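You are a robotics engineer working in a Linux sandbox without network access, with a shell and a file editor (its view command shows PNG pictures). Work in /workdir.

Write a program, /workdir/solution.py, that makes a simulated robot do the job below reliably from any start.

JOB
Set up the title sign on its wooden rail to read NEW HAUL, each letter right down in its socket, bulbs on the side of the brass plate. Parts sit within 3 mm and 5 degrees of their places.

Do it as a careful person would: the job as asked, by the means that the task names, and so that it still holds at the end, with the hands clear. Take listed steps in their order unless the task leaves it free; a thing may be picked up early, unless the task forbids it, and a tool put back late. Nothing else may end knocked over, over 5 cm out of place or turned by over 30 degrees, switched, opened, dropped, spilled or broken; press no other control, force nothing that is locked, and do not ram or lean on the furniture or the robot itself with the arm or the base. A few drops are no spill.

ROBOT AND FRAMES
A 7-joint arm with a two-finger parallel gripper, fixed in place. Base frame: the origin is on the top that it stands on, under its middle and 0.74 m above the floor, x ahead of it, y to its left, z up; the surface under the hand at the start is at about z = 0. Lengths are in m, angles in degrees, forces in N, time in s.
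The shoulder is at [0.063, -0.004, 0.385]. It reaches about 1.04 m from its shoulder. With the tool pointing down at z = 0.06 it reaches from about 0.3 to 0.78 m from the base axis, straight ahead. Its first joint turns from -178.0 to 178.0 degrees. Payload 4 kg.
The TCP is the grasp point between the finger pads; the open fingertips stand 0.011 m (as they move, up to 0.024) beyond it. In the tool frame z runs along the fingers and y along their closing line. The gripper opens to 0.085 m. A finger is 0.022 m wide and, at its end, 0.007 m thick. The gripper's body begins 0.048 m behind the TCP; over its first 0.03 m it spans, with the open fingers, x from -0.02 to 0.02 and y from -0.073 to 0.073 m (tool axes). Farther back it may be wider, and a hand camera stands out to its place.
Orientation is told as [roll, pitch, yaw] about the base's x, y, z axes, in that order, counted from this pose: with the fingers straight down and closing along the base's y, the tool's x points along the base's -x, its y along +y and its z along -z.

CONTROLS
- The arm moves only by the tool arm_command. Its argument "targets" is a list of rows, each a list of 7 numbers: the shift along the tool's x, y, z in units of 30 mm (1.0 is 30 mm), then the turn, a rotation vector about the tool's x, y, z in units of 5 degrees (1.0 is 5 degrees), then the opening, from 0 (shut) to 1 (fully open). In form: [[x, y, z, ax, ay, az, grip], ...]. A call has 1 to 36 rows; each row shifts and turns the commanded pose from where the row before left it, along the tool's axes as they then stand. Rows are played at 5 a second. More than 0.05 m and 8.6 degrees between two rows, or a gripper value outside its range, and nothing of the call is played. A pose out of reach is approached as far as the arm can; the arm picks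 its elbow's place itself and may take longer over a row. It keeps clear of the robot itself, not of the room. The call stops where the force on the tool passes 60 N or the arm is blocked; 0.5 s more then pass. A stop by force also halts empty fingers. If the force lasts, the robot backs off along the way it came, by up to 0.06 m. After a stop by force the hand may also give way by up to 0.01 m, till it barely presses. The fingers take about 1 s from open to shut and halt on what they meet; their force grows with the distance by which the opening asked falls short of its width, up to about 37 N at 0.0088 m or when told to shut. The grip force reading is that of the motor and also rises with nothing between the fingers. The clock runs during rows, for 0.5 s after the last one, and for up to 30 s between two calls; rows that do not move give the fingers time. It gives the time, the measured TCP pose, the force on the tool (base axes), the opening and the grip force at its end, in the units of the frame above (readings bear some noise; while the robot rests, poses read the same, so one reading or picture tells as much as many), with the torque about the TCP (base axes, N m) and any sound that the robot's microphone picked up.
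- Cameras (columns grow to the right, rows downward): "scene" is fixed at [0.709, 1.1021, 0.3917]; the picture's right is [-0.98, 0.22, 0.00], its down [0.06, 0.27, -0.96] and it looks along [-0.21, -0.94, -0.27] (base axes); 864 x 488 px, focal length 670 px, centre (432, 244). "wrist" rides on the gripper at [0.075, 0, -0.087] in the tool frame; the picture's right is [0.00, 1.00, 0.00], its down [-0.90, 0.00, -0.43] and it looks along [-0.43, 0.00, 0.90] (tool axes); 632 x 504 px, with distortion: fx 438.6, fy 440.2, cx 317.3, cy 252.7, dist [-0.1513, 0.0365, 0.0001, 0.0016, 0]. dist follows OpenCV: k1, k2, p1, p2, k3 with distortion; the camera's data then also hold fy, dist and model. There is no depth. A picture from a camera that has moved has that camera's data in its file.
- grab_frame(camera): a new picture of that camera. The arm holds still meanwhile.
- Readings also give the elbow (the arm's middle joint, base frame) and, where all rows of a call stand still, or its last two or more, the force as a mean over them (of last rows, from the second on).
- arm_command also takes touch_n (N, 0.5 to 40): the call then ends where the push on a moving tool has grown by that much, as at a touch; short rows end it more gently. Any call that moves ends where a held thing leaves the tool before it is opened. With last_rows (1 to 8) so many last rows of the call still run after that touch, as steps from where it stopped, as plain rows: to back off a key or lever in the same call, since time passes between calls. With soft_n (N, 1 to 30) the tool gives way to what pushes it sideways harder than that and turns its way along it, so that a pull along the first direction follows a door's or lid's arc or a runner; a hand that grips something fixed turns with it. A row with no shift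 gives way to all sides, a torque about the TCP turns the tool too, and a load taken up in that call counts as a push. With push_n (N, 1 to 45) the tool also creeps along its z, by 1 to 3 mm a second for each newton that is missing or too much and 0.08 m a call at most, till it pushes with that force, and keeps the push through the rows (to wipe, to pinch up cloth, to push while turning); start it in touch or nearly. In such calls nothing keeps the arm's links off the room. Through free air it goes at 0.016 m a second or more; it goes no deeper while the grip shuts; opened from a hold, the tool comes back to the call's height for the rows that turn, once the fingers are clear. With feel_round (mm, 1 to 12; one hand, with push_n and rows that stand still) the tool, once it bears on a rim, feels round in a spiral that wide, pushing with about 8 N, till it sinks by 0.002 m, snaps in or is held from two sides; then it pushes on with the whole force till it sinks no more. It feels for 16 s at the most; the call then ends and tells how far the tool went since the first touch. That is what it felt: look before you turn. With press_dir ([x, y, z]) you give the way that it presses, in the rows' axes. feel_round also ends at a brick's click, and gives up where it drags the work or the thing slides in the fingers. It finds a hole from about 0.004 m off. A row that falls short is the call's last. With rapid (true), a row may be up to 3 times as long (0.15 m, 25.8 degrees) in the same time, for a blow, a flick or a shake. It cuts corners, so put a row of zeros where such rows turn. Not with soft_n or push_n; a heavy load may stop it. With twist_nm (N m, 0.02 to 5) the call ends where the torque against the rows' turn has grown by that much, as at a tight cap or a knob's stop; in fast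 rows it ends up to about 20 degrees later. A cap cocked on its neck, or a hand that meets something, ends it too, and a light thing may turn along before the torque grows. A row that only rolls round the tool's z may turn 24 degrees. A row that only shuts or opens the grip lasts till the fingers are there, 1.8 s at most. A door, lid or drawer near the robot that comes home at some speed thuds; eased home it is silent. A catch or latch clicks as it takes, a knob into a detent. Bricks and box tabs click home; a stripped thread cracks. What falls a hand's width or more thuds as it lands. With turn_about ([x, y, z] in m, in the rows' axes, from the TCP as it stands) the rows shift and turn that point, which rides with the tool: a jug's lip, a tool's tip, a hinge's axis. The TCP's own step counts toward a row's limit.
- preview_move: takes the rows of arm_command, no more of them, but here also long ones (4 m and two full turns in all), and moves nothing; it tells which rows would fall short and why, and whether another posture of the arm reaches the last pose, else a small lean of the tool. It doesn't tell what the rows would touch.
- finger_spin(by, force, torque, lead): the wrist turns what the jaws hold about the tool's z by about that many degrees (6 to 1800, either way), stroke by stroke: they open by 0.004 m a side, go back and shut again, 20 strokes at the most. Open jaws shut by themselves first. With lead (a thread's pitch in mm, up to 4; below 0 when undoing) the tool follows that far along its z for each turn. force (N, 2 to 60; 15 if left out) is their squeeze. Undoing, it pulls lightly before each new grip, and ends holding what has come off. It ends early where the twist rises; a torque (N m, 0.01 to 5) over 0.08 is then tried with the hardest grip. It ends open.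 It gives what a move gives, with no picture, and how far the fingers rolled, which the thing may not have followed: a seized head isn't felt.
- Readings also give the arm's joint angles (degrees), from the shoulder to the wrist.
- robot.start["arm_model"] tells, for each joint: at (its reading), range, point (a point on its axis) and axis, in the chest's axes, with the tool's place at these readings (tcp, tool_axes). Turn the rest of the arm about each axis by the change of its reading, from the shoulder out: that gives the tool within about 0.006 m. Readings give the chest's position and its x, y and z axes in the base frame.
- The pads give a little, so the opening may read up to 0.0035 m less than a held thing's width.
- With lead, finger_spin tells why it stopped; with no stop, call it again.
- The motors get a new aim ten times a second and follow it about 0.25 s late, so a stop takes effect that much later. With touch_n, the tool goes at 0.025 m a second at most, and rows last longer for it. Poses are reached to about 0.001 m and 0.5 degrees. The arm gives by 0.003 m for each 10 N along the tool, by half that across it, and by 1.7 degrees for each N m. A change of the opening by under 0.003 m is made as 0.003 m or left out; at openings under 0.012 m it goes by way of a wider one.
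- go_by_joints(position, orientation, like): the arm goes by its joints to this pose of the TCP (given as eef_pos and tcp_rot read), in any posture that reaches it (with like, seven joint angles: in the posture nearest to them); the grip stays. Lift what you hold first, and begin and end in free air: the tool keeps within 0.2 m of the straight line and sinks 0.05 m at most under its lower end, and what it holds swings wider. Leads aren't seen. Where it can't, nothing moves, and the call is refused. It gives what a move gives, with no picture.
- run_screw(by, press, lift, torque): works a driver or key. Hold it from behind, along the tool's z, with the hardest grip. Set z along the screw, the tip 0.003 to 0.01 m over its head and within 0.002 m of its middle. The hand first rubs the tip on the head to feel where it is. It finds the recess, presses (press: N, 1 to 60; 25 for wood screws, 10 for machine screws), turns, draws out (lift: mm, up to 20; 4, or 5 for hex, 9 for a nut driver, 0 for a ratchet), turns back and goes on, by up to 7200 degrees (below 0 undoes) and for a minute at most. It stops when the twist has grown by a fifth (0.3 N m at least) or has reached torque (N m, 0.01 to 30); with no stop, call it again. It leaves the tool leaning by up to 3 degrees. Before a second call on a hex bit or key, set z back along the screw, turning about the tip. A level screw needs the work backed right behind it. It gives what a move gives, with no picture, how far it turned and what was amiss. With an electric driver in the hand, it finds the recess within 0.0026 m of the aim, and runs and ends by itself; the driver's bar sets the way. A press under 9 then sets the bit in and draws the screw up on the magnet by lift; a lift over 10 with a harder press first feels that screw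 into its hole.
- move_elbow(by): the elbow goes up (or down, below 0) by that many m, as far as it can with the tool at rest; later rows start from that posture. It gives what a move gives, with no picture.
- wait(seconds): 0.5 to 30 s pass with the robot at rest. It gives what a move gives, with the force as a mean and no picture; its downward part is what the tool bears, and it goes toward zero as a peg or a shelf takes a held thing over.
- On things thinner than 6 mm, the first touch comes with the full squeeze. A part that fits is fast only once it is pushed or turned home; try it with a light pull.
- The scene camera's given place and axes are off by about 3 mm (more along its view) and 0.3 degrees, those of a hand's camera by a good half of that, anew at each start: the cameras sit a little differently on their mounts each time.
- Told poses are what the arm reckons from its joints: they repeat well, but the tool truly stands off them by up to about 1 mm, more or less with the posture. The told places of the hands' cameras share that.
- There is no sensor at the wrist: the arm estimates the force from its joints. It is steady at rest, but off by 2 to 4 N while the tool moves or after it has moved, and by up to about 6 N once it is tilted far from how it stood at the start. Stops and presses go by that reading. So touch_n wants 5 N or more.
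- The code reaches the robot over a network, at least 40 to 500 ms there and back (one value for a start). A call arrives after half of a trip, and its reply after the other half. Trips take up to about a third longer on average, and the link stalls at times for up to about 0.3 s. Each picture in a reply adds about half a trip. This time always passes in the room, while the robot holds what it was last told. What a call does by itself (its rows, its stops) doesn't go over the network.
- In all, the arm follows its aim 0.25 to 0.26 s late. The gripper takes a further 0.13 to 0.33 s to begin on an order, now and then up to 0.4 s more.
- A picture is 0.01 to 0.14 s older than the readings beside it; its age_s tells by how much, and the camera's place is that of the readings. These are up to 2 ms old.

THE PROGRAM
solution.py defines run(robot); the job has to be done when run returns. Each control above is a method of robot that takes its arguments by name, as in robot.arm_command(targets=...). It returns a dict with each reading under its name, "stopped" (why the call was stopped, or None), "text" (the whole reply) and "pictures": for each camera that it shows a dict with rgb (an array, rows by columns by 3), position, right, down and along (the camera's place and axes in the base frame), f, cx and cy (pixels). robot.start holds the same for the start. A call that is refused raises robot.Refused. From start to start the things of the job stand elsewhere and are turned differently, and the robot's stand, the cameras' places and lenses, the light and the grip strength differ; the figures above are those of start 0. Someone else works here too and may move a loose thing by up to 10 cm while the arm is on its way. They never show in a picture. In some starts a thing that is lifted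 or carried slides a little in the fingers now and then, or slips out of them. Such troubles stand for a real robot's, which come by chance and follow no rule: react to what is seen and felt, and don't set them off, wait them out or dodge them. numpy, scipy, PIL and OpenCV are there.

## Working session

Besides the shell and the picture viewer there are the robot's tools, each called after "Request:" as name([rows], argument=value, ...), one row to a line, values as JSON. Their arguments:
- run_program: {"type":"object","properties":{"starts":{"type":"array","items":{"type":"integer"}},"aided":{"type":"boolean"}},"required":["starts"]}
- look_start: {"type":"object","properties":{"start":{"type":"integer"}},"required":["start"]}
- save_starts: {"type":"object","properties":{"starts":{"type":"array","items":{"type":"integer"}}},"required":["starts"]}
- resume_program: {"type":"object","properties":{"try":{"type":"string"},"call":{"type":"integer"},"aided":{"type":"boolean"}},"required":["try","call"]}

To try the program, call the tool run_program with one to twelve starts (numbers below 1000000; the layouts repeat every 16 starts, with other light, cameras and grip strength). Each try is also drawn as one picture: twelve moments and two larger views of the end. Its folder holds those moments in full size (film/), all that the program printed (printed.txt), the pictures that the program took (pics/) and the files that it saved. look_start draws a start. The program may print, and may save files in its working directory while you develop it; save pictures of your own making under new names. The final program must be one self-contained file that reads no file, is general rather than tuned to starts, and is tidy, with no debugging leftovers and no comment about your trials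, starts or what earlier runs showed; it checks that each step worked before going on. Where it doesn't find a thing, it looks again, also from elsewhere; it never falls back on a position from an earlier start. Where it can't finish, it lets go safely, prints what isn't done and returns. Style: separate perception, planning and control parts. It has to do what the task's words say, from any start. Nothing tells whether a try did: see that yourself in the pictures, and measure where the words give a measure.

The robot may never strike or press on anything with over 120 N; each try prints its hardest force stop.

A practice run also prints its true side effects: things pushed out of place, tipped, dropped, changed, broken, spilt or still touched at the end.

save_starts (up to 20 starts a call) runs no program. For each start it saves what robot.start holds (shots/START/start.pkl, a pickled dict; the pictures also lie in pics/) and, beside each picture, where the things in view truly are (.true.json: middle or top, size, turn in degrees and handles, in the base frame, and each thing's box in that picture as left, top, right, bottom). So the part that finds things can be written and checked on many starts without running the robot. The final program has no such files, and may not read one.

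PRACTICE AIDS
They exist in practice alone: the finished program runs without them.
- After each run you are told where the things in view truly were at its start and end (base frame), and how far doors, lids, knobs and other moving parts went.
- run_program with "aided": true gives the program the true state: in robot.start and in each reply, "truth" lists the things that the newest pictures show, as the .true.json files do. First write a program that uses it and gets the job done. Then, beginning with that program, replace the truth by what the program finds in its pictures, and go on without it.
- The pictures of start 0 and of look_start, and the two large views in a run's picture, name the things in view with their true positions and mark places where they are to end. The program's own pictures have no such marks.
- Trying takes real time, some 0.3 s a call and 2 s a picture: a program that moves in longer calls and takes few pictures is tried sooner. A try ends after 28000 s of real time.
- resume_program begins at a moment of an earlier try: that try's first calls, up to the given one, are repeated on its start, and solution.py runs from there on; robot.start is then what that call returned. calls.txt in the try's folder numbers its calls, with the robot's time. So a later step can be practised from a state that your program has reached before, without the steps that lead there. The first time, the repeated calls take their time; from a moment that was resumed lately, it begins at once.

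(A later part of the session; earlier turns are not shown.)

Request:
run_program(starts=[0,1,8,9,13,15], aided=true)

```text
start 0: the program ran to its end; ended at 20 s after 10 calls; force stops 0; side effects: none; picture: runs/009_start0/film.png
truly, at the start (base frame, m): sign rail middle [0.644, 0.266, 0.015], turned -138.0 degrees; red sign letter middle [0.364, 0.19, 0.036], turned 31.0 degrees; orange sign letter middle [0.563, 0.314, 0.036], turned -138.0 degrees; yellow sign letter middle [0.712, 0.215, 0.036], turned -107.0 degrees; green sign letter middle [0.557, 0.036, 0.036], turned -41.0 degrees; teal sign letter middle [0.777, 0.273, 0.036], turned 34.0 degrees; blue sign letter middle [0.541, 0.424, 0.036], turned -29.0 degrees; purple sign letter middle [0.506, 0.351, 0.036], turned 114.0 degrees; pink sign letter middle [0.484, 0.23, 0.036], turned -120.0 degrees; shock mount middle [0.382, 0.071, 0.022], turned -135.0 degrees; microphone stem middle [0.301, 0.032, 0.023], turned -135.0 degrees
truly, at the end (base frame, m): sign rail middle [0.644, 0.266, 0.015], turned -138.0 degrees; red sign letter middle [0.364, 0.19, 0.036], turned 31.0 degrees; orange sign letter middle [0.563, 0.314, 0.036], turned -138.0 degrees; yellow sign letter middle [0.712, 0.215, 0.036], turned -107.0 degrees; green sign letter middle [0.557, 0.036, 0.036], turned -41.0 degrees; teal sign letter middle [0.777, 0.273, 0.036], turned 34.0 degrees; blue sign letter middle [0.541, 0.424, 0.036], turned -29.0 degrees; purple sign letter middle [0.506, 0.351, 0.036], turned 114.0 degrees; pink sign letter middle [0.484, 0.23, 0.036], turned -120.0 degrees; grey sign letter middle [0.658, 0.12, 0.036], turned -130.0 degrees; sign leaflet middle [0.838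, 0.073, 0.133], turned -130.0 degrees; shock mount middle [0.382, 0.071, 0.022], turned -135.0 degrees

start 1: the program ran to its end; ended at 18 s after 10 calls; force stops 0; side effects: none; picture: runs/009_start1/film.png
truly, at the start (base frame, m): sign rail middle [0.555, 0.151, 0.015], turned -135.0 degrees; red sign letter middle [0.313, 0.197, 0.036], turned 31.0 degrees; orange sign letter middle [0.395, 0.283, 0.036], turned 8.0 degrees; yellow sign letter middle [0.661, 0.096, 0.036], turned 107.0 degrees; green sign letter middle [0.518, -0.004, 0.036], turned -168.0 degrees; teal sign letter middle [0.779, 0.318, 0.036], turned 97.0 degrees; blue sign letter middle [0.655, 0.409, 0.036], turned 20.0 degrees; purple sign letter middle [0.534, 0.288, 0.036], turned -176.0 degrees; microphone body middle [0.343, -0.124, 0.046], turned -135.0 degrees; microphone leaflet middle [0.409, -0.381, 0.133], turned -135.0 degrees; grey sign letter middle [0.587, 0.049, 0.036], turned -130.0 degrees; shock mount middle [0.311, 0.0, 0.022], turned -135.0 degrees; sign leaflet middle [0.796, 0.006, 0.133], turned -134.0 degrees; microphone base middle [0.222, -0.193, 0.016], turned -135.0 degrees; microphone stem middle [0.23, -0.039, 0.023], turned -135.0 degrees; pink sign letter middle [0.414, 0.159, 0.036], turned -120.0 degrees
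truly, at the end (base frame, m): sign rail middle [0.555, 0.151, 0.015], turned -135.0 degrees; red sign letter middle [0.313, 0.197, 0.036], turned 31.0 degrees; orange sign letter middle [0.395, 0.283, 0.036], turned 8.0 degrees; yellow sign letter middle [0.661, 0.096, 0.036], turned 107.0 degrees; green sign letter middle [0.518, -0.004, 0.036], turned -168.0 degrees; teal sign letter middle [0.779, 0.318, 0.036], turned 97.0 degrees; blue sign letter middle [0.655, 0.409, 0.036], turned 20.0 degrees; purple sign letter middle [0.534, 0.288, 0.036], turned -176.0 degrees; pink sign letter middle [0.414, 0.159, 0.036], turned -120.0 degrees; grey sign letter middle [0.587, 0.049, 0.036], turned -130.0 degrees

start 8: the program ran to its end; ended at 18 s after 10 calls; force stops 0; side effects: none; picture: runs/009_start8/film.png
truly, at the start (base frame, m): sign rail middle [0.537, 0.167, 0.015], turned -138.0 degrees; red sign letter middle [0.338, 0.142, 0.036], turned -136.0 degrees; orange sign letter middle [0.427, 0.306, 0.036], turned -86.0 degrees; yellow sign letter middle [0.703, 0.139, 0.036], turned -59.0 degrees; green sign letter middle [0.527, -0.088, 0.036], turned -132.0 degrees; teal sign letter middle [0.738, 0.193, 0.036], turned 169.0 degrees; blue sign letter middle [0.544, 0.301, 0.036], turned 166.0 degrees; purple sign letter middle [0.501, 0.252, 0.036], turned -168.0 degrees; grey sign letter middle [0.587, 0.049, 0.036], turned -130.0 degrees; sign leaflet middle [0.784, -0.008, 0.133], turned -135.0 degrees; pink sign letter middle [0.414, 0.159, 0.036], turned -120.0 degrees; microphone body middle [0.343, -0.124, 0.046], turned -135.0 degrees; shock mount middle [0.311, 0.0, 0.022], turned -135.0 degrees; microphone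 stem middle [0.23, -0.039, 0.023], turned -135.0 degrees
truly, at the end (base frame, m): sign rail middle [0.537, 0.167, 0.015], turned -138.0 degrees; red sign letter middle [0.338, 0.142, 0.036], turned -136.0 degrees; orange sign letter middle [0.427, 0.306, 0.036], turned -86.0 degrees; yellow sign letter middle [0.703, 0.139, 0.036], turned -59.0 degrees; green sign letter middle [0.527, -0.088, 0.036], turned -132.0 degrees; teal sign letter middle [0.738, 0.193, 0.036], turned 169.0 degrees; blue sign letter middle [0.544, 0.301, 0.036], turned 166.0 degrees; purple sign letter middle [0.501, 0.252, 0.036], turned -168.0 degrees; grey sign letter middle [0.587, 0.049, 0.036], turned -130.0 degrees; pink sign letter middle [0.414, 0.159, 0.036], turned -120.0 degrees; sign leaflet middle [0.784, -0.008, 0.133], turned -135.0 degrees; shock mount middle [0.311, 0.0, 0.022], turned -135.0 degrees
truly, parts that move: light switch rocker turns from -7 (shut) to 7 (open) degrees: 7 at the start, 7 to 7 on the way, 7 at the end

start 9: the program ran to its end; ended at 18 s after 10 calls; force stops 0; side effects: none; picture: runs/009_start9/film.png
truly, at the start (base frame, m): sign rail middle [0.596, 0.182, 0.015], turned -136.0 degrees; red sign letter middle [0.359, 0.182, 0.036], turned 134.0 degrees; orange sign letter middle [0.454, 0.338, 0.036], turned 84.0 degrees; yellow sign letter middle [0.687, 0.14, 0.036], turned 114.0 degrees; green sign letter middle [0.441, -0.059, 0.036], turned 2.0 degrees; teal sign letter middle [0.803, 0.229, 0.036], turned 66.0 degrees; blue sign letter middle [0.618, 0.354, 0.036], turned 171.0 degrees; purple sign letter middle [0.561, 0.334, 0.036], turned -49.0 degrees; pink sign letter middle [0.449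, 0.194, 0.036], turned -120.0 degrees
truly, at the end (base frame, m): sign rail middle [0.596, 0.182, 0.015], turned -136.0 degrees; red sign letter middle [0.359, 0.182, 0.036], turned 134.0 degrees; orange sign letter middle [0.454, 0.338, 0.036], turned 84.0 degrees; yellow sign letter middle [0.687, 0.14, 0.036], turned 114.0 degrees; green sign letter middle [0.441, -0.059, 0.036], turned 2.0 degrees; teal sign letter middle [0.803, 0.229, 0.036], turned 66.0 degrees; blue sign letter middle [0.618, 0.354, 0.036], turned 171.0 degrees; purple sign letter middle [0.561, 0.334, 0.036], turned -49.0 degrees; grey sign letter middle [0.622, 0.085, 0.036], turned -130.0 degrees; pink sign letter middle [0.449, 0.194, 0.036], turned -120.0 degrees; sign leaflet middle [0.829, 0.038, 0.133], turned -133.0 degrees; shock mount middle [0.346, 0.035, 0.022], turned -135.0 degrees

start 13: the program ran to its end; ended at 17 s after 10 calls; force stops 0; side effects: none; picture: runs/009_start13/film.png
truly, at the start (base frame, m): sign rail middle [0.552, 0.148, 0.015], turned -135.0 degrees; red sign letter middle [0.329, 0.262, 0.036], turned -84.0 degrees; orange sign letter middle [0.612, 0.317, 0.036], turned 122.0 degrees; yellow sign letter middle [0.655, 0.126, 0.036], turned -119.0 degrees; green sign letter middle [0.513, -0.013, 0.036], turned 70.0 degrees; teal sign letter middle [0.699, 0.188, 0.036], turned -144.0 degrees; blue sign letter middle [0.578, 0.496, 0.036], turned 158.0 degrees; purple sign letter middle [0.503, 0.334, 0.036], turned -134.0 degrees; pink sign letter middle [0.414, 0.159, 0.036], turned -120.0 degrees; grey sign letter middle [0.587, 0.049, 0.036], turned -130.0 degrees; shock mount middle [0.311, 0.0, 0.022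], turned -135.0 degrees; sign leaflet middle [0.703, -0.025, 0.133], turned -135.0 degrees
truly, at the end (base frame, m): sign rail middle [0.552, 0.148, 0.015], turned -135.0 degrees; red sign letter middle [0.329, 0.262, 0.036], turned -84.0 degrees; orange sign letter middle [0.612, 0.317, 0.036], turned 122.0 degrees; yellow sign letter middle [0.655, 0.126, 0.036], turned -119.0 degrees; green sign letter middle [0.513, -0.013, 0.036], turned 70.0 degrees; teal sign letter middle [0.699, 0.188, 0.036], turned -144.0 degrees; blue sign letter middle [0.578, 0.496, 0.036], turned 158.0 degrees; purple sign letter middle [0.503, 0.334, 0.036], turned -134.0 degrees; pink sign letter middle [0.414, 0.159, 0.036], turned -120.0 degrees; grey sign letter middle [0.587, 0.049, 0.036], turned -130.0 degrees; sign leaflet middle [0.703, -0.025, 0.133], turned -135.0 degrees

start 15: the program ran to its end; ended at 17 s after 10 calls; force stops 0; side effects: none; picture: runs/009_start15/film.png
truly, at the start (base frame, m): sign rail middle [0.3, 0.493, 0.015], turned -91.0 degrees; red sign letter middle [0.109, 0.324, 0.036], turned 132.0 degrees; orange sign letter middle [0.229, 0.661, 0.036], turned -85.0 degrees; yellow sign letter middle [0.393, 0.529, 0.036], turned 11.0 degrees; green sign letter middle [0.387, 0.37, 0.036], turned 150.0 degrees; teal sign letter middle [0.394, 0.691, 0.036], turned -20.0 degrees; blue sign letter middle [0.136, 0.603, 0.036], turned -81.0 degrees; purple sign letter middle [0.13, 0.486, 0.036], turned 113.0 degrees; pink sign letter middle [0.18, 0.405, 0.036], turned -75.0 degrees; shock mount middle [0.22, 0.22, 0.022], turned -90.0 degrees; grey sign letter middle [0.38, 0.45, 0.036], turned -85.0 degrees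; microphone body middle [0.33, 0.155, 0.046], turned -90.0 degrees; microphone stem middle [0.19, 0.135, 0.023], turned -90.0 degrees; microphone capsule middle [0.17, 0.055, 0.009], turned -90.0 degrees; sign leaflet middle [0.564, 0.533, 0.133], turned -90.0 degrees
truly, at the end (base frame, m): sign rail middle [0.3, 0.493, 0.015], turned -91.0 degrees; red sign letter middle [0.109, 0.324, 0.036], turned 132.0 degrees; orange sign letter middle [0.229, 0.661, 0.036], turned -85.0 degrees; yellow sign letter middle [0.393, 0.529, 0.036], turned 11.0 degrees; green sign letter middle [0.387, 0.37, 0.036], turned 150.0 degrees; teal sign letter middle [0.394, 0.691, 0.036], turned -20.0 degrees; blue sign letter middle [0.136, 0.603, 0.036], turned -81.0 degrees; purple sign letter middle [0.13, 0.486, 0.036], turned 113.0 degrees; grey sign letter middle [0.38, 0.45, 0.036], turned -85.0 degrees; pink sign letter middle [0.18, 0.405, 0.036], turned -75.0 degrees; sign leaflet middle [0.564, 0.533, 0.133], turned -90.0 degrees
```

```bash
cd /workdir && ls . src dev runs v && cat src/a_geometry.py src/b_models.py
```

```text
.:
dev
pics
runs
shots
solution.py
src
start0
v

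dev:
ba.py
ba1.0.pkl
ba2.2.pkl
base.py
col.py
e1.py
e2.py
e3.py
e4.py
e5.py
e6.py
path.py
rect.py
sheet.py

runs:
002_start1
003_start6
004_start2
005_start2
006_start2
007_start4
009_start0
009_start1
009_start13
009_start15
009_start8
009_start9

src:
a_geometry.py
b_models.py

v:
a.png
b.png
scene0.png
scene1.png
scene2.png
scene3.png
wrist0.png
wrist1.png
wrist2.png
wrist3.png
z.png
"""Sets up the title sign: NEW HAUL on the wooden rail, bulbs towards the brass plate.

Parts of this file: geometry and part models, perception, planning, control, the job.
Poses are 4 x 4 matrices in the base frame, lengths are in m and angles in degrees.
"""
import itertools
from dataclasses import dataclass, field

import cv2
import numpy as np
from scipy import ndimage
from scipy.spatial import cKDTree
from scipy.spatial.transform import Rotation

MM = 0.001


# ======================================================================================
# Geometry
# ======================================================================================

def shift(x=0.0, y=0.0, z=0.0):
    pose = np.eye(4)
    pose[:3, 3] = x, y, z
    return pose


def turn(x=0.0, y=0.0, z=0.0):
    """The pose of a turn by the rotation vector (x, y, z)."""
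    pose = np.eye(4)
    pose[:3, :3] = cv2.Rodrigues(np.radians(np.array([x, y, z], float)))[0]
    return pose


def inverse(pose):
    result = np.eye(4)
    result[:3, :3] = pose[:3, :3].T
    result[:3, 3] = -pose[:3, :3].T @ pose[:3, 3]
    return result


def carry(pose, points):
    return np.asarray(points) @ pose[:3, :3].T + pose[:3, 3]


def nudge(pose, step):
    """The pose shifted by step[:3] and turned by step[3:], along its own axes."""
    return pose @ shift(*step[:3]) @ turn(*step[3:])


def offset(pose, other):
    """The step that nudges pose onto other."""
    relative = inverse(pose) @ other
    return np.r_[relative[:3, 3], Rotation.from_matrix(relative[:3, :3]).as_rotvec(degrees=True)]


def apart(pose, other):
    """Distance and angle between two poses."""
    step = offset(pose, other)
    return np.linalg.norm(step[:3]), np.linalg.norm(step[3:])


def heading(vector):
    return np.degrees(np.arctan2(vector[1], vector[0]))


def wrap(angle):
    return (angle + 180.0) % 360.0 - 180.0


def unit(vectors):
    return vectors / np.maximum(np.linalg.norm(vectors, axis=-1, keepdims=True), 1e-12)


class Solid:
    """A convex prism: a polygon in the x-z plane, drawn out from y0 to y1."""

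    def __init__(self, polygon, y0, y1):
        polygon = np.asarray(polygon, float)
        self.corners = np.array([(x, y, z) for y in (y0, y1) for x, z in polygon])
        normals, levels = [(0, -1, 0), (0, 1, 0)], [-y0, y1]
        for a, b in zip(polygon, np.roll(polygon, -1, 0)):
            if np.linalg.norm(b - a) > 1e-7:
                normal = unit(np.array([b[1] - a[1], a[0] - b[0]]))
                normal *= np.sign(normal @ (a - polygon.mean(0)))
                normals.append((normal[0], 0, normal[1]))
                levels.append(normal @ a)
        self.normals, self.levels = np.array(normals, float), np.array(levels)

    def crossed(self, eye, points):
        """How far each sight line from eye to a point runs inside the solid."""
        lines = points - eye
        rate = lines @ self.normals.T
        rate[np.abs(rate) < 1e-12] = 1e-12
        at = (self.levels - self.normals @ eye) / rate
        enter = np.where(rate < 0, at, 0.0).max(1).clip(0, None)
        leave = np.where(rate > 0, at, 1.0).min(1).clip(None, 1)
        return (leave - enter).clip(0, None) * np.linalg.norm(lines, axis=1)

    def distance(self, points):
        """A lower bound of each point's distance from the solid, below 0 inside."""
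        return (points @ self.normals.T - self.levels).max(-1)


def box(x0, x1, y0, y1, z0, z1):
    return Solid([(x0, z0), (x1, z0), (x1, z1), (x0, z1)], y0, y1)


def ring(points):
    return list(zip(points, points[1:] + points[:1]))


def rectangle(x0, x1, y0, y1, z):
    return ring([(x0, y0, z), (x1, y0, z), (x1, y1, z), (x0, y1, z)])


def prism_edges(polygon, y0, y1):
    return (ring([(x, y0, z) for x, z in polygon]) + ring([(x, y1, z) for x, z in polygon])
            + [((x, y0, z), (x, y1, z)) for x, z in polygon])


def trapezoids(loops):
    """Cuts an outline with holes into level trapezoids."""
    sides = [(a, b) for loop in loops for a, b in ring(loop) if a[1] != b[1]]
    levels = sorted({z for loop in loops for _, z in loop})
    for low, high in zip(levels, levels[1:]):
        cuts = sorted(([a[0] + (b[0] - a[0]) * (z - a[1]) / (b[1] - a[1]) for z in (low, high)]
                       for a, b in sides if min(a[1], b[1]) <= low and max(a[1], b[1]) >= high), key=sum)
        for left, right in zip(cuts[::2], cuts[1::2]):
            yield [(left[0], low), (right[0], low), (right[1], high), (left[1], high)]


# ======================================================================================
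# Part models. A part's x runs the way one reads, its y to the back, its z up.
# ======================================================================================

def mirrored(half):
    return half + [(-x, z) for x, z in reversed(half) if x]


def paired(half):
    return half + [(-x, z) for x, z in half if x]


class Letter:
    """A coloured letter with bulbs on its front, on a black foot. Figures come in mm."""
    HEIGHT, THICKNESS = 72 * MM, 18 * MM
    FOOT_LENGTH, FOOT_WIDTH, FOOT_HEIGHT = 48 * MM, 24 * MM, 16 * MM
    BULB_RADIUS = 2.8 * MM
    MIDDLE = np.array([0, 0, 36 * MM])

    def __init__(self, name, colour, socket, outline, bulbs, grips):
        self.name, self.colour, self.socket = name, colour, socket * MM
        loops = [[(x * MM, z * MM) for x, z in loop] for loop in outline]
        half = self.THICKNESS / 2
        x, y = self.FOOT_LENGTH / 2, self.FOOT_WIDTH / 2
        foot = [(-x, 2 * MM), (x, 2 * MM), (x, self.FOOT_HEIGHT), (-x, self.FOOT_HEIGHT)]
        self.foot = Solid(foot, -y, y)
        self.strokes = [Solid(piece, -half, half) for piece in trapezoids(loops)]
        self.solids = [self.foot] + self.strokes
        self.hull = [box(-x, x, -y, y, 0, self.FOOT_HEIGHT), box(-x, x, -y, half, 0, self.HEIGHT)]
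        self.edges = np.array(sum((prism_edges(loop, -half, half) for loop in loops), prism_edges(foot, -y, y)))
        self.bulbs = np.array([(x * MM, -half - MM, z * MM) for x, z in bulbs])
        self.grips = [(x * MM, z * MM) for x, z in grips]
        self.corners = np.unique(self.edges.reshape(-1, 3), axis=0)
        self.seat = shift(self.socket, 0, Rail.HEIGHT - Rail.SOCKET_DEPTH)


class Rail:
    LENGTH, WIDTH, HEIGHT = 430 * MM, 70 * MM, 30 * MM
    SOCKET_LENGTH, SOCKET_WIDTH, SOCKET_DEPTH = 49.2 * MM, 25.2 * MM, 12 * MM
    MIDDLE = np.array([0, 0, 15 * MM])
    name = "rail"

    def __init__(self, sockets):
        x, y, top, floor = self.LENGTH / 2, self.WIDTH / 2, self.HEIGHT, self.HEIGHT - self.SOCKET_DEPTH
        dx, dy = self.SOCKET_LENGTH / 2, self.SOCKET_WIDTH / 2
        edges = prism_edges([(-x, 3 * MM), (x, 3 * MM), (x, top), (-x, top)], -y, y)
        for at in sockets:
            edges += rectangle(at - dx, at + dx, -dy, dy, top) + rectangle(at - dx, at + dx, -dy, dy, floor)
            edges += rectangle(at - 12 * MM, at + 12 * MM, -4 * MM, 4 * MM, floor + 0.3 * MM)
        self.edges = np.array(edges)
        walls = np.array([-x] + [at + side for at in sockets for side in (-dx, dx)] + [x]).reshape(-1, 2)
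        self.solids = [box(-x, x, -y, y, 3 * MM, floor), box(-x, x, -y, -dy, floor, top),
                       box(-x, x, dy, y, floor, top)] + [box(a, b, -dy, dy, floor, top) for a, b in walls]
        self.hull = [box(-x, x, -y, y, 0, top)]
        self.contacts = np.array([(at, 0, floor) for at in sockets])


COLUMN = [(16.5, z) for z in (21.5, 36.3, 51, 65.7)]
LEFT_COLUMN = [(-x, z) for x, z in COLUMN]
WORD = [
    Letter("N", "red", -177,
           [[(-22, 16), (-11, 16), (-11, 53), (11, 16), (22, 16), (22, 72), (11, 72), (11, 36), (-11, 72), (-22, 72)]],
           paired(COLUMN) + [(-5, 51.3), (5, 35.5)], [(0, 55), (-8, 57), (9, 57)]),
    Letter("E", "orange", -123,
           [[(-22, 16), (21, 16), (21, 27), (-11, 27), (-11, 38.5), (15, 38.5), (15, 49.5), (-11, 49.5),
             (-11, 61.3), (21, 61.3), (21, 72), (-22, 72)]],
           LEFT_COLUMN + [(-1, 66), (14, 66), (3, 44), (-1, 21.5), (14, 21.5)], [(0, 57), (-9, 57), (7, 57)]),
    Letter("W", "yellow", -69, [mirrored([(0, 40.8), (6, 16), (16, 16), (23, 72), (13, 72), (9, 39.5), (4.5, 58)])],
           paired([(17, 66), (14.6, 45), (11, 23), (0, 51)]), [(0, 55), (-9, 57), (9, 57)]),
    Letter("H", "green", 15, [mirrored([(11, 38.5), (11, 16), (22, 16), (22, 72), (11, 72), (11, 49.5)])],
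           paired(COLUMN + [(0, 44)]), [(-6, 55), (6, 55), (-11, 57), (11, 57)]),
    Letter("A", "teal", 69, [mirrored([(7.8, 28.3), (11.2, 16), (22, 16), (7, 72)]), mirrored([(5.2, 38.2), (0, 58.4)])],
           paired([(0, 65.5), (6, 53.5), (10, 38), (0, 32.5), (15, 21.5)]), [(0, 55), (-6, 55), (6, 55)]),
    Letter("U", "blue", 123, [mirrored([(13, 16), (22, 25), (22, 72), (11, 72), (11, 27)])],
           paired([(16.5, 65.5), (16.5, 49.5), (16.5, 33.5), (7, 21)]), [(-12, 55), (12, 55)]),
    Letter("L", "purple", 177, [[(-22, 16), (20, 16), (20, 27), (-11, 27), (-11, 72), (-22, 72)]],
           LEFT_COLUMN + [(-1, 21.5), (14, 21.5)], [(-12, 55), (-16, 57)]),
]
RAIL = Rail([letter.socket for letter in WORD])
```

```bash
cd /workdir && cat dev/base.py dev/path.py dev/sheet.py dev/rect.py dev/ba.py; cat solution.py; cat shots/0/*.true.json | head -c 5000; ls shots/0 shots/0/pics
```

```text
import numpy as np, pickle, time
from scipy.spatial.transform import Rotation as Rot
R0=np.diag([-1.,1,-1])
def pose(r):
    T=np.eye(4); T[:3,:3]=Rot.from_euler('xyz',r['tcp_rot'],degrees=True).as_matrix()@R0; T[:3,3]=r['eef_pos']; return T
def Rz(a): return Rot.from_euler('z',a,degrees=True).as_matrix()
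def Ry(a): return Rot.from_euler('y',a,degrees=True).as_matrix()
def Rx(a): return Rot.from_euler('x',a,degrees=True).as_matrix()
def mk(p,yaw,ty=0,tx=0):
    T=np.eye(4); T[:3,:3]=Rz(yaw)@R0@Ry(ty)@Rx(tx); T[:3,3]=p; return T
def rows(A,B,grip,step=0.045,astep=8.):
    rv=Rot.from_matrix(A[:3,:3].T@B[:3,:3]).as_rotvec(degrees=True); d=B[:3,3]-A[:3,3]
    n=max(1,int(np.ceil(max(np.linalg.norm(d)/step,np.linalg.norm(rv)/astep))))
    R=A[:3,:3]; out=[]
    for i in range(n):
        out.append([*map(float,R.T@d/n/0.03),*map(float,rv/n/5),grip]); R=R@Rot.from_rotvec(rv/n,degrees=True).as_matrix()
    return out
class A:
    def __init__(s,robot): s.r=robot; s.last=robot.start; s.log=[robot.start]; s.grip=1.
    def note(s,r,tag=''):
        s.last=r; r['tag']=tag; s.log.append(r); print(len(s.log)-1,tag,r.get('clock'),r.get('eef_pos'),r.get('tcp_rot'),r.get('wrist_force'),r.get('gripper_width'),r.get('joint angles'),r.get('stopped'),list(r.get('pictures',{}))); return r
    def move(s,T,tag='',step=0.045,astep=8.,**k):
        rs=rows(pose(s.last),T,s.grip,step,astep)
        for i in range(0,len(rs),36): r=s.note(s.r.arm_command(targets=rs[i:i+36],**k),tag)
        return r
    def joints(s,T,tag='',**k):
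        o=Rot.from_matrix(T[:3,:3]@R0).as_euler('xyz',degrees=True)
        return s.note(s.r.go_by_joints(position=[float(v) for v in T[:3,3]],orientation=[float(v) for v in o],**k),tag)
    def grab(s,cam='wrist',tag=''):
        r=s.r.grab_frame(camera=cam); r['tag']=tag; s.log.append(r); return r
    def save(s): pickle.dump(s.log,open('log.pkl','wb'))
SH=np.array([0.06,0,0.385])
def wrap(a): return (a+180)%360-180
def split(T):
    z=T[:3,2]; ax=np.cross([0,0,-1],z); s=np.linalg.norm(ax)
    lean=ax/s*np.degrees(np.arctan2(s,-z[2])) if s>1e-9 else np.zeros(3)
    U=Rot.from_rotvec(-lean,degrees=True).as_matrix()@T[:3,:3]
    d=T[:3,3]-SH; az=np.degrees(np.arctan2(d[1],d[0]))
    l=Rz(-az)@lean
    return np.array([az,np.hypot(d[0],d[1]),T[2,3],wrap(np.degrees(np.arctan2(U[1,0],U[0,0]))-az),l[0],l[1]])
def join(c):
    az,r,z,psi,a,b=c; T=np.eye(4)
    T[:3,:3]=Rz(az)@Rot.from_rotvec([a,b,0],degrees=True).as_matrix()@Rz(psi+180)@R0
    T[:3,3]=Rz(az)@[r,0,0]+[SH[0],0,z]; return T
def transit(a,T,tag=''):
    A_=pose(a.last); c0=split(A_); c1=split(T); j7=a.last['joint angles'][6]
    c0[3]=j7+wrap(c0[3]-j7)
    n=int(np.ceil(max(abs(c1[3]+c1[0]-c0[3]-c0[0])/6.5+np.linalg.norm(c1[4:]-c0[4:])/8,np.linalg.norm(T[:3,3]-A_[:3,3])/0.035,1)))
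    rs=[];P=A_
    for i in range(1,n+1):
        Q=join(c0+(c1-c0)*i/n); rs+=rows(P,Q,a.grip,0.049,8.5); P=Q
    for i in range(0,len(rs),36): r=a.note(a.r.arm_command(targets=rs[i:i+36]),tag)
    return r
def up(T,d): T=T.copy(); T[2,3]+=d; return T
import pickle,cv2,numpy as np,sys
def sheet(ims,cols,path,labels=None):
    ims=[i.copy() for i in ims]
    if labels:
        for i,l in zip(ims,labels): cv2.putText(i,str(l),(4,16),0,0.5,(255,255,0),1)
    while len(ims)%cols: ims.append(np.zeros_like(ims[0]))
    cv2.imwrite(path,np.vstack([np.hstack(ims[i:i+cols]) for i in range(0,len(ims),cols)])[...,::-1])
import sys; sys.path.insert(0,'dev')
from sheet import *
from base import *
def proj(p,X):
    Q=(X-p['position'])@np.array([p['right'],p['down'],p['along']]).T
    x=Q[...,0]/Q[...,2]; y=Q[...,1]/Q[...,2]
    if 'dist' in p:
        k1,k2,p1,p2,k3=p['dist']; r=x*x+y*y; f=1+k1*r+k2*r*r+k3*r**3
        x,y=x*f+2*p1*x*y+p2*(r+2*x*x),y*f+p1*(r+2*y*y)+2*p2*x*y
    return np.stack([p['f']*x+p['cx'],p.get('fy',p['f'])*y+p['cy']],-1)
if __name__=='__main__':
    L=pickle.load(open('runs/004_start2/log.pkl','rb'))
    T={t['name'].split()[0]:t for t in L[0]['truth']}
    ims=[];lab=[]
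    for i,yy in [(4,-9),(24,-9),(64,-9),(79,9),(99,-9),(124,-9),(144,-9),(184,9),(179,-9),(214,9),(209,-9),(234,-9)]:
        t=T[L[i]['tag'].split()[0]]; p=L[i]['pictures']['wrist']
        s=7
        x,z=np.meshgrid(np.arange(-30*s,30*s)/s,np.arange(78*s,-4*s,-1)/s)
        X=np.stack([x,x*0+yy,z],-1)/1000@Rz(t['yaw']).T+np.array(t['centre'])*[1,1,0]
        uv=proj(p,X).astype(np.float32)
        im=cv2.remap(p['rgb'],uv[...,0],uv[...,1],cv2.INTER_CUBIC)
        im=(255*(im/255.)**0.6).astype(np.uint8)
        for a in range(-30,30,10): cv2.line(im,((a+30)*s,0),((a+30)*s,im.shape[0]),(0,255,255),1)
        for a in range(0,80,10): cv2.line(im,(0,(78-a)*s),(im.shape[1],(78-a)*s),(0,255,255),1)
        ims.append(im); lab.append(L[i]['tag'])
    sheet(ims[:8],4,'v/a.png',lab[:8]); sheet(ims[8:],4,'v/b.png',lab[8:])
import sys,pickle; sys.path.insert(0,'dev'); sys.path.insert(0,'src')
from a_geometry import *
from sheet import sheet
from scipy.optimize import least_squares
def mir(h): return h+[(-x,z) for x,z in h[::-1] if x!=0]
OUT={'red':[[(-22,16),(-11,16),(-11,51),(10,16),(22,16),(22,72),(11,72),(11,37),(-10,72),(-22,72)]],
'orange':[[(-21,16),(21,16),(21,26.5),(-10,26.5),(-10,39),(15,39),(15,49.5),(-10,49.5),(-10,61.5),(21,61.5),(21,72),(-21,72)]],
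'yellow':[mir([(0,40),(6,16),(16,16),(23,72),(13,72),(9,36),(4,58)])],
'green':[mir([(11,38.5),(11,16),(22,16),(22,72),(11,72),(11,49.5)])],
'teal':[mir([(8,27),(11,16),(22,16),(6.5,72)]),mir([(5,37),(0,57)])],
'blue':[mir([(13,16),(22,25),(22,72),(11,72),(11,27)])],
'purple':[[(-21,16),(21,16),(21,26.5),(-10,26.5),(-10,72),(-21,72)]]}
class V:
    def __init__(s,p,gamma=1):
        h,w=p['rgb'].shape[:2]; K=np.array([[p['f'],0,p['cx']-.5],[0,p['fy'],p['cy']-.5],[0,0,1]])
        s.f=p['f']; s.c=np.array([w/2+40,h/2+30]); N=np.array([[s.f,0,s.c[0]],[0,s.f,s.c[1]],[0,0,1]])
        m=cv2.initUndistortRectifyMap(K,np.array(p['dist']),None,N,(w+80,h+60),cv2.CV_32FC1)
        s.im=cv2.remap((p['rgb'].astype(np.float32)/255)**gamma*255,*m,cv2.INTER_CUBIC)
        s.T=np.eye(4); s.T[:3,:3]=Rotation.from_matrix(np.array([p['right'],p['down'],p['along']]).T).as_matrix(); s.T[:3,3]=p['position']
    def proj(s,X,T): Q=carry(inverse(T),X); return s.f*Q[:,:2]/Q[:,2:]+s.c
def search(im,uv,t,R):
    n=np.c_[-t[:,1],t[:,0]]; d=np.arange(-R-2,R+2.01,0.5); a=np.arange(-2,3)
    P=uv[:,None,None]+n[:,None,None]*d[None,:,None,None]+t[:,None,None]*a[None,None,:,None]
    P=P.reshape(len(uv),-1,2).astype(np.float32)
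    v=cv2.remap(im,P[...,0],P[...,1],cv2.INTER_LINEAR).reshape(len(uv),len(d),5,3).mean(2)
    g=np.linalg.norm(ndimage.gaussian_filter1d(v,1.4,axis=1,order=1),axis=2)*2
    pk=(g[:,1:-1]>g[:,:-2])&(g[:,1:-1]>=g[:,2:]); sc=pk*g[:,1:-1]*np.exp(-.5*(d[1:-1]/R*1.3)**2)*(abs(d[1:-1])<=R)
    k=sc.argmax(1)+1; i=np.arange(len(uv)); l,c,r=g[i,k-1],g[i,k],g[i,k+1]
    off=d[k]+0.5*0.5*(l-r)/np.minimum(l-2*c+r,-1e-6)
    return uv+n*off[:,None],n,np.where(sc.max(1)>0,c,0)
def letter(loops,g):
    th,fw,fd,fh=g
    loops=[[(x*MM,z*MM) for x,z in l] for l in loops]
    E=sum((prism_edges(l,-th/2*MM,th/2*MM) for l in loops),[])+prism_edges([(-fw/2*MM,0),(fw/2*MM,0),(fw/2*MM,fh*MM),(-fw/2*MM,fh*MM)],-fd/2*MM,fd/2*MM)
    return np.array(E)
def lsolids(loops,g):
    th,fw,fd,fh=g
    return [Solid(np.array(t)*MM,-th/2*MM,th/2*MM) for t in trapezoids(loops)]+[box(-fw/2*MM,fw/2*MM,-fd/2*MM,fd/2*MM,0,fh*MM)]
def rail(q):
    L,W,H,sl,sw,d,cl,cw,ch=q[:9]*MM; E=prism_edges([(-L/2,0),(L/2,0),(L/2,H),(-L/2,H)],-W/2,W/2)
    for x in q[9:16]*MM:
        E+=rectangle(x-sl/2,x+sl/2,-sw/2,sw/2,H)+rectangle(x-sl/2,x+sl/2,-sw/2,sw/2,H-d)+rectangle(x-cl/2,x+cl/2,-cw/2,cw/2,H-d+ch)
    return np.array(E)
def rsolids(q):
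    L,W,H,sl,sw,d=q[:6]*MM; xs=np.r_[-L/2,np.c_[q[9:16]*MM-sl/2,q[9:16]*MM+sl/2].ravel(),L/2]
    return [box(-L/2,L/2,-W/2,W/2,0,H-d),box(-L/2,L/2,-W/2,-sw/2,H-d,H),box(-L/2,L/2,sw/2,W/2,H-d,H)]+[box(a,b,-sw/2,sw/2,H-d,H) for a,b in xs.reshape(-1,2)]
def samples(E,S,P,v,T,R):
    a=v.proj(carry(P,E[:,0]),T); b=v.proj(carry(P,E[:,1]),T); ln=np.linalg.norm(b-a,axis=1)
    e=[];s=[]
    for i,l in enumerate(ln):
        if l<7: continue
        n=min(60,max(1,int((l-4)/4))); e+=[i]*n; s+=list((3+(np.arange(n)+.5)/n*(l-6))/l)
    e=np.array(e); s=np.array(s); X=E[e,0]+(E[e,1]-E[e,0])*s[:,None]
    eye=carry(inverse(P),T[:3,3]); ok=sum(o.crossed(eye,X) for o in S)<0.2*MM
    uv=v.proj(carry(P,X),T); t=unit(b-a)[e]
    ok&=(uv[:,0]>45)&(uv[:,0]<660)&(uv[:,1]>35)&(uv[:,1]<520)&~((uv[:,1]>325)&(abs(uv[:,0]-356)>125))
    e,s,uv,t=e[ok],s[ok],uv[ok],t[ok]
    pr=cKDTree(uv).query_pairs(5,output_type='ndarray'); i,j=pr.T
    dn=abs(((uv[i]-uv[j])*np.c_[-t[i,1],t[i,0]]).sum(1)); bad=(dn<3.5)&(dn>0.05)&(abs((t[i]*t[j]).sum(1))>.9)
    ok=np.ones(len(e),bool); ok[i[bad]]=False; ok[j[bad]]=False
    m,n,g=search(v.im,uv,t,R); ok&=g>THR
    return e[ok],s[ok],m[ok],n[ok],np.minimum(g[ok]/(3*THR),1)
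GAMMA=float(sys.argv[1]); THR=2.0 if GAMMA==1 else 1.0
views=[]
for run in ['004_start2','005_start2']:
    L=pickle.load(open(f'runs/{run}/log.pkl','rb'))
    views+=[(r['tag'].split()[0],V(r['pictures']['wrist'],GAMMA)) for r in L[1:] if r.get('pictures') and r['tag'].split()[0] not in('pink','grey')]
tr={t['name'].split()[0].replace('sign','rail'):t for t in L[0]['truth'] if 'leaflet' not in t['name']}
names=list(OUT)+['rail']
P0={n:shift(*tr[n]['centre'][:2])@turn(z=tr[n]['yaw']) for n in names}
par={'cal':np.zeros(6),'g':np.array([18,48,24,16.]),'rail':np.array([430,70,30,49.2,25.2,12,24,8.5,0.4,-177,-123,-69,15,69,123,177.])}
sig={'cal':np.array([3,3,3,.3,.3,.3]),'g':np.ones(4)*2,'rail':np.ones(16)*2}
for n in names: par['p'+n]=np.array([0,0,0,-2.]); sig['p'+n]=np.array([2,2,1.,3])
for n in OUT: par['o'+n]=np.concatenate(OUT[n]).ravel().astype(float); sig['o'+n]=np.ones(len(par['o'+n]))*2
for i in range(len(views)): par[i]=np.zeros(6); sig[i]=np.array([.4,.4,.4,.05,.05,.05])
keys=list(par); ix={}; k=0
for a in keys: ix[a]=np.arange(k,k+len(par[a])); k+=len(par[a])
x0=np.concatenate([par[a] for a in keys]); sg=np.concatenate([sig[a] for a in keys]); x=x0.copy()
U=np.array([MM]*3+[1]*3)
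def loops(n,x):
    p=x[ix['o'+n]].reshape(-1,2); o=[];k=0
    for l in OUT[n]: o.append([tuple(q) for q in p[k:k+len(l)]]); k+=len(l)
    return o
def state(i,x):
    n,v=views[i]; T=nudge(v.T,(x[ix['cal']]+x[ix[i]])*U); p=x[ix['p'+n]]
    P=P0[n]@shift(p[0]*MM,p[1]*MM,p[3]*MM)@turn(z=p[2])
    return (rail(x[ix['rail']]) if n=='rail' else letter(loops(n,x),x[ix['g']])),P,T
for R in (7,5,4,3,2.5,2,2,2):
    H=np.diag(1/sg**2); b=(x0-x)/sg**2; rr=[]
    for i,(n,v) in enumerate(views):
        E,P,T=state(i,x); S=rsolids(x[ix['rail']]) if n=='rail' else lsolids(loops(n,np.round(x,1)),x[ix['g']])
        e,s,m,nn,w=samples(E,S,P,v,T,R)
        def res(x):
            E,P,T=state(i,x); return ((v.proj(carry(P,E[e,0]+(E[e,1]-E[e,0])*s[:,None]),T)-m)*nn).sum(1)
        r=res(x); cols=np.r_[ix['cal'],ix[i],ix['p'+n]]
        if R<5: cols=np.r_[cols,ix['rail'] if n=='rail' else np.r_[ix['g'],ix['o'+n]]]
        J=np.array([(res(x+1e-3*(np.arange(len(x))==c))-r)/1e-3 for c in cols]).T
        w=w/(1+(r/(R/4))**2)/0.6**2
        H[np.ix_(cols,cols)]+=J.T@(J*w[:,None]); b[cols]-=J.T@(w*r); rr.append(r)
    x+=np.linalg.solve(H,b); rr=np.concatenate(rr); print(R,len(rr),np.median(abs(rr)))
np.set_printoptions(precision=2,suppress=True,linewidth=200)
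for a in ['cal','g','rail']+['p'+n for n in names]: print(a,x[ix[a]])
for n in OUT: print(n,[[(round(float(a),1),round(float(b),1)) for a,b in l] for l in loops(n,x)])
print('view sd',np.std([x[ix[i]] for i in range(len(views))],0))
pickle.dump((x,ix,P0),open(f'dev/ba{GAMMA}.pkl','wb'))
import numpy as np, pickle, time
from scipy.spatial.transform import Rotation as Rot
R0=np.diag([-1.,1,-1])
def pose(r):
    T=np.eye(4); T[:3,:3]=Rot.from_euler('xyz',r['tcp_rot'],degrees=True).as_matrix()@R0; T[:3,3]=r['eef_pos']; return T
def Rz(a): return Rot.from_euler('z',a,degrees=True).as_matrix()
def Ry(a): return Rot.from_euler('y',a,degrees=True).as_matrix()
def Rx(a): return Rot.from_euler('x',a,degrees=True).as_matrix()
def mk(p,yaw,ty=0,tx=0):
    T=np.eye(4); T[:3,:3]=Rz(yaw)@R0@Ry(ty)@Rx(tx); T[:3,3]=p; return T
def rows(A,B,grip,step=0.045,astep=8.):
    rv=Rot.from_matrix(A[:3,:3].T@B[:3,:3]).as_rotvec(degrees=True); d=B[:3,3]-A[:3,3]
    n=max(1,int(np.ceil(max(np.linalg.norm(d)/step,np.linalg.norm(rv)/astep))))
    R=A[:3,:3]; out=[]
    for i in range(n):
        out.append([*map(float,R.T@d/n/0.03),*map(float,rv/n/5),grip]); R=R@Rot.from_rotvec(rv/n,degrees=True).as_matrix()
    return out
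class A:
    def __init__(s,robot): s.r=robot; s.last=robot.start; s.log=[robot.start]; s.grip=1.
    def note(s,r,tag=''):
        s.last=r; r['tag']=tag; s.log.append(r); 0 and print(len(s.log)-1,tag,r.get('clock'),r.get('eef_pos'),r.get('tcp_rot'),r.get('wrist_force'),r.get('gripper_width'),r.get('joint angles'),r.get('stopped'),list(r.get('pictures',{}))); return r
    def move(s,T,tag='',step=0.045,astep=8.,**k):
        rs=rows(pose(s.last),T,s.grip,step,astep)
        for i in range(0,len(rs),36): r=s.note(s.r.arm_command(targets=rs[i:i+36],**k),tag)
        return r
    def joints(s,T,tag='',**k):
        o=Rot.from_matrix(T[:3,:3]@R0).as_euler('xyz',degrees=True)
        return s.note(s.r.go_by_joints(position=[float(v) for v in T[:3,3]],orientation=[float(v) for v in o],**k),tag)
    def grab(s,cam='wrist',tag=''):
        r=s.r.grab_frame(camera=cam); r['tag']=tag; s.log.append(r); return r
    def save(s): pickle.dump(s.log,open('log.pkl','wb'))
SH=np.array([0.06,0,0.385])
def wrap(a): return (a+180)%360-180
def split(T):
    z=T[:3,2]; ax=np.cross([0,0,-1],z); s=np.linalg.norm(ax)
    lean=ax/s*np.degrees(np.arctan2(s,-z[2])) if s>1e-9 else np.zeros(3)
    U=Rot.from_rotvec(-lean,degrees=True).as_matrix()@T[:3,:3]
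    d=T[:3,3]-SH; az=np.degrees(np.arctan2(d[1],d[0]))
    l=Rz(-az)@lean
    return np.array([az,np.hypot(d[0],d[1]),T[2,3],wrap(np.degrees(np.arctan2(U[1,0],U[0,0]))-az),l[0],l[1]])
def join(c):
    az,r,z,psi,a,b=c; T=np.eye(4)
    T[:3,:3]=Rz(az)@Rot.from_rotvec([a,b,0],degrees=True).as_matrix()@Rz(psi+180)@R0
    T[:3,3]=Rz(az)@[r,0,0]+[SH[0],0,z]; return T
def transit(a,T,tag=''):
    A_=pose(a.last); c0=split(A_); c1=split(T); j7=a.last['joint angles'][6]
    c0[3]=j7+wrap(c0[3]-j7)
    n=int(np.ceil(max(abs(c1[3]+c1[0]-c0[3]-c0[0])/6.5+np.linalg.norm(c1[4:]-c0[4:])/8,np.linalg.norm(T[:3,3]-A_[:3,3])/0.035,1)))
    rs=[];P=A_
    for i in range(1,n+1):
        Q=join(c0+(c1-c0)*i/n); rs+=rows(P,Q,a.grip,0.049,8.5); P=Q
    for i in range(0,len(rs),36): r=a.note(a.r.arm_command(targets=rs[i:i+36]),tag)
    return r
def up(T,d): T=T.copy(); T[2,3]+=d; return T
CAM=np.array([0.075,0,-0.087])
def run(robot):
    a=A(robot)
    T=[t for t in robot.start['truth'] if 'sign letter' in t['name'] and t['name'].split()[0] not in('pink','grey')]
    c=np.mean([t['centre'] for t in T],0); az=np.degrees(np.arctan2(c[1],c[0]-0.06))
    P=pose(a.last); P[2,3]=0.39; a.move(P)
    s=np.sign(a.last['joint angles'][6])
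    for b in (125*s,0,-125*s):
        V=mk([0,0,0],az+b+180,ty=-10)
        cam=np.array([c[0],c[1],0.47])+Rz(az+b)@[0.15,0,0]
        V[:3,3]=cam-V[:3,:3]@CAM
        while np.linalg.norm(V[:3,3]-0.31*V[:3,2]-SH)>0.71: V[:3,3]-=Rz(az)@[0.01,0,0]
        transit(a,V); a.note(robot.wait(seconds=0.5)); a.grab(tag='survey')
    a.save()
shots/0:
pics
start.pkl

shots/0/pics:
000_scene.json
000_scene.png
000_scene.true.json
000_wrist.json
000_wrist.png
000_wrist.true.jsoncat: 'shots/0/*.true.json': No such file or directory
```

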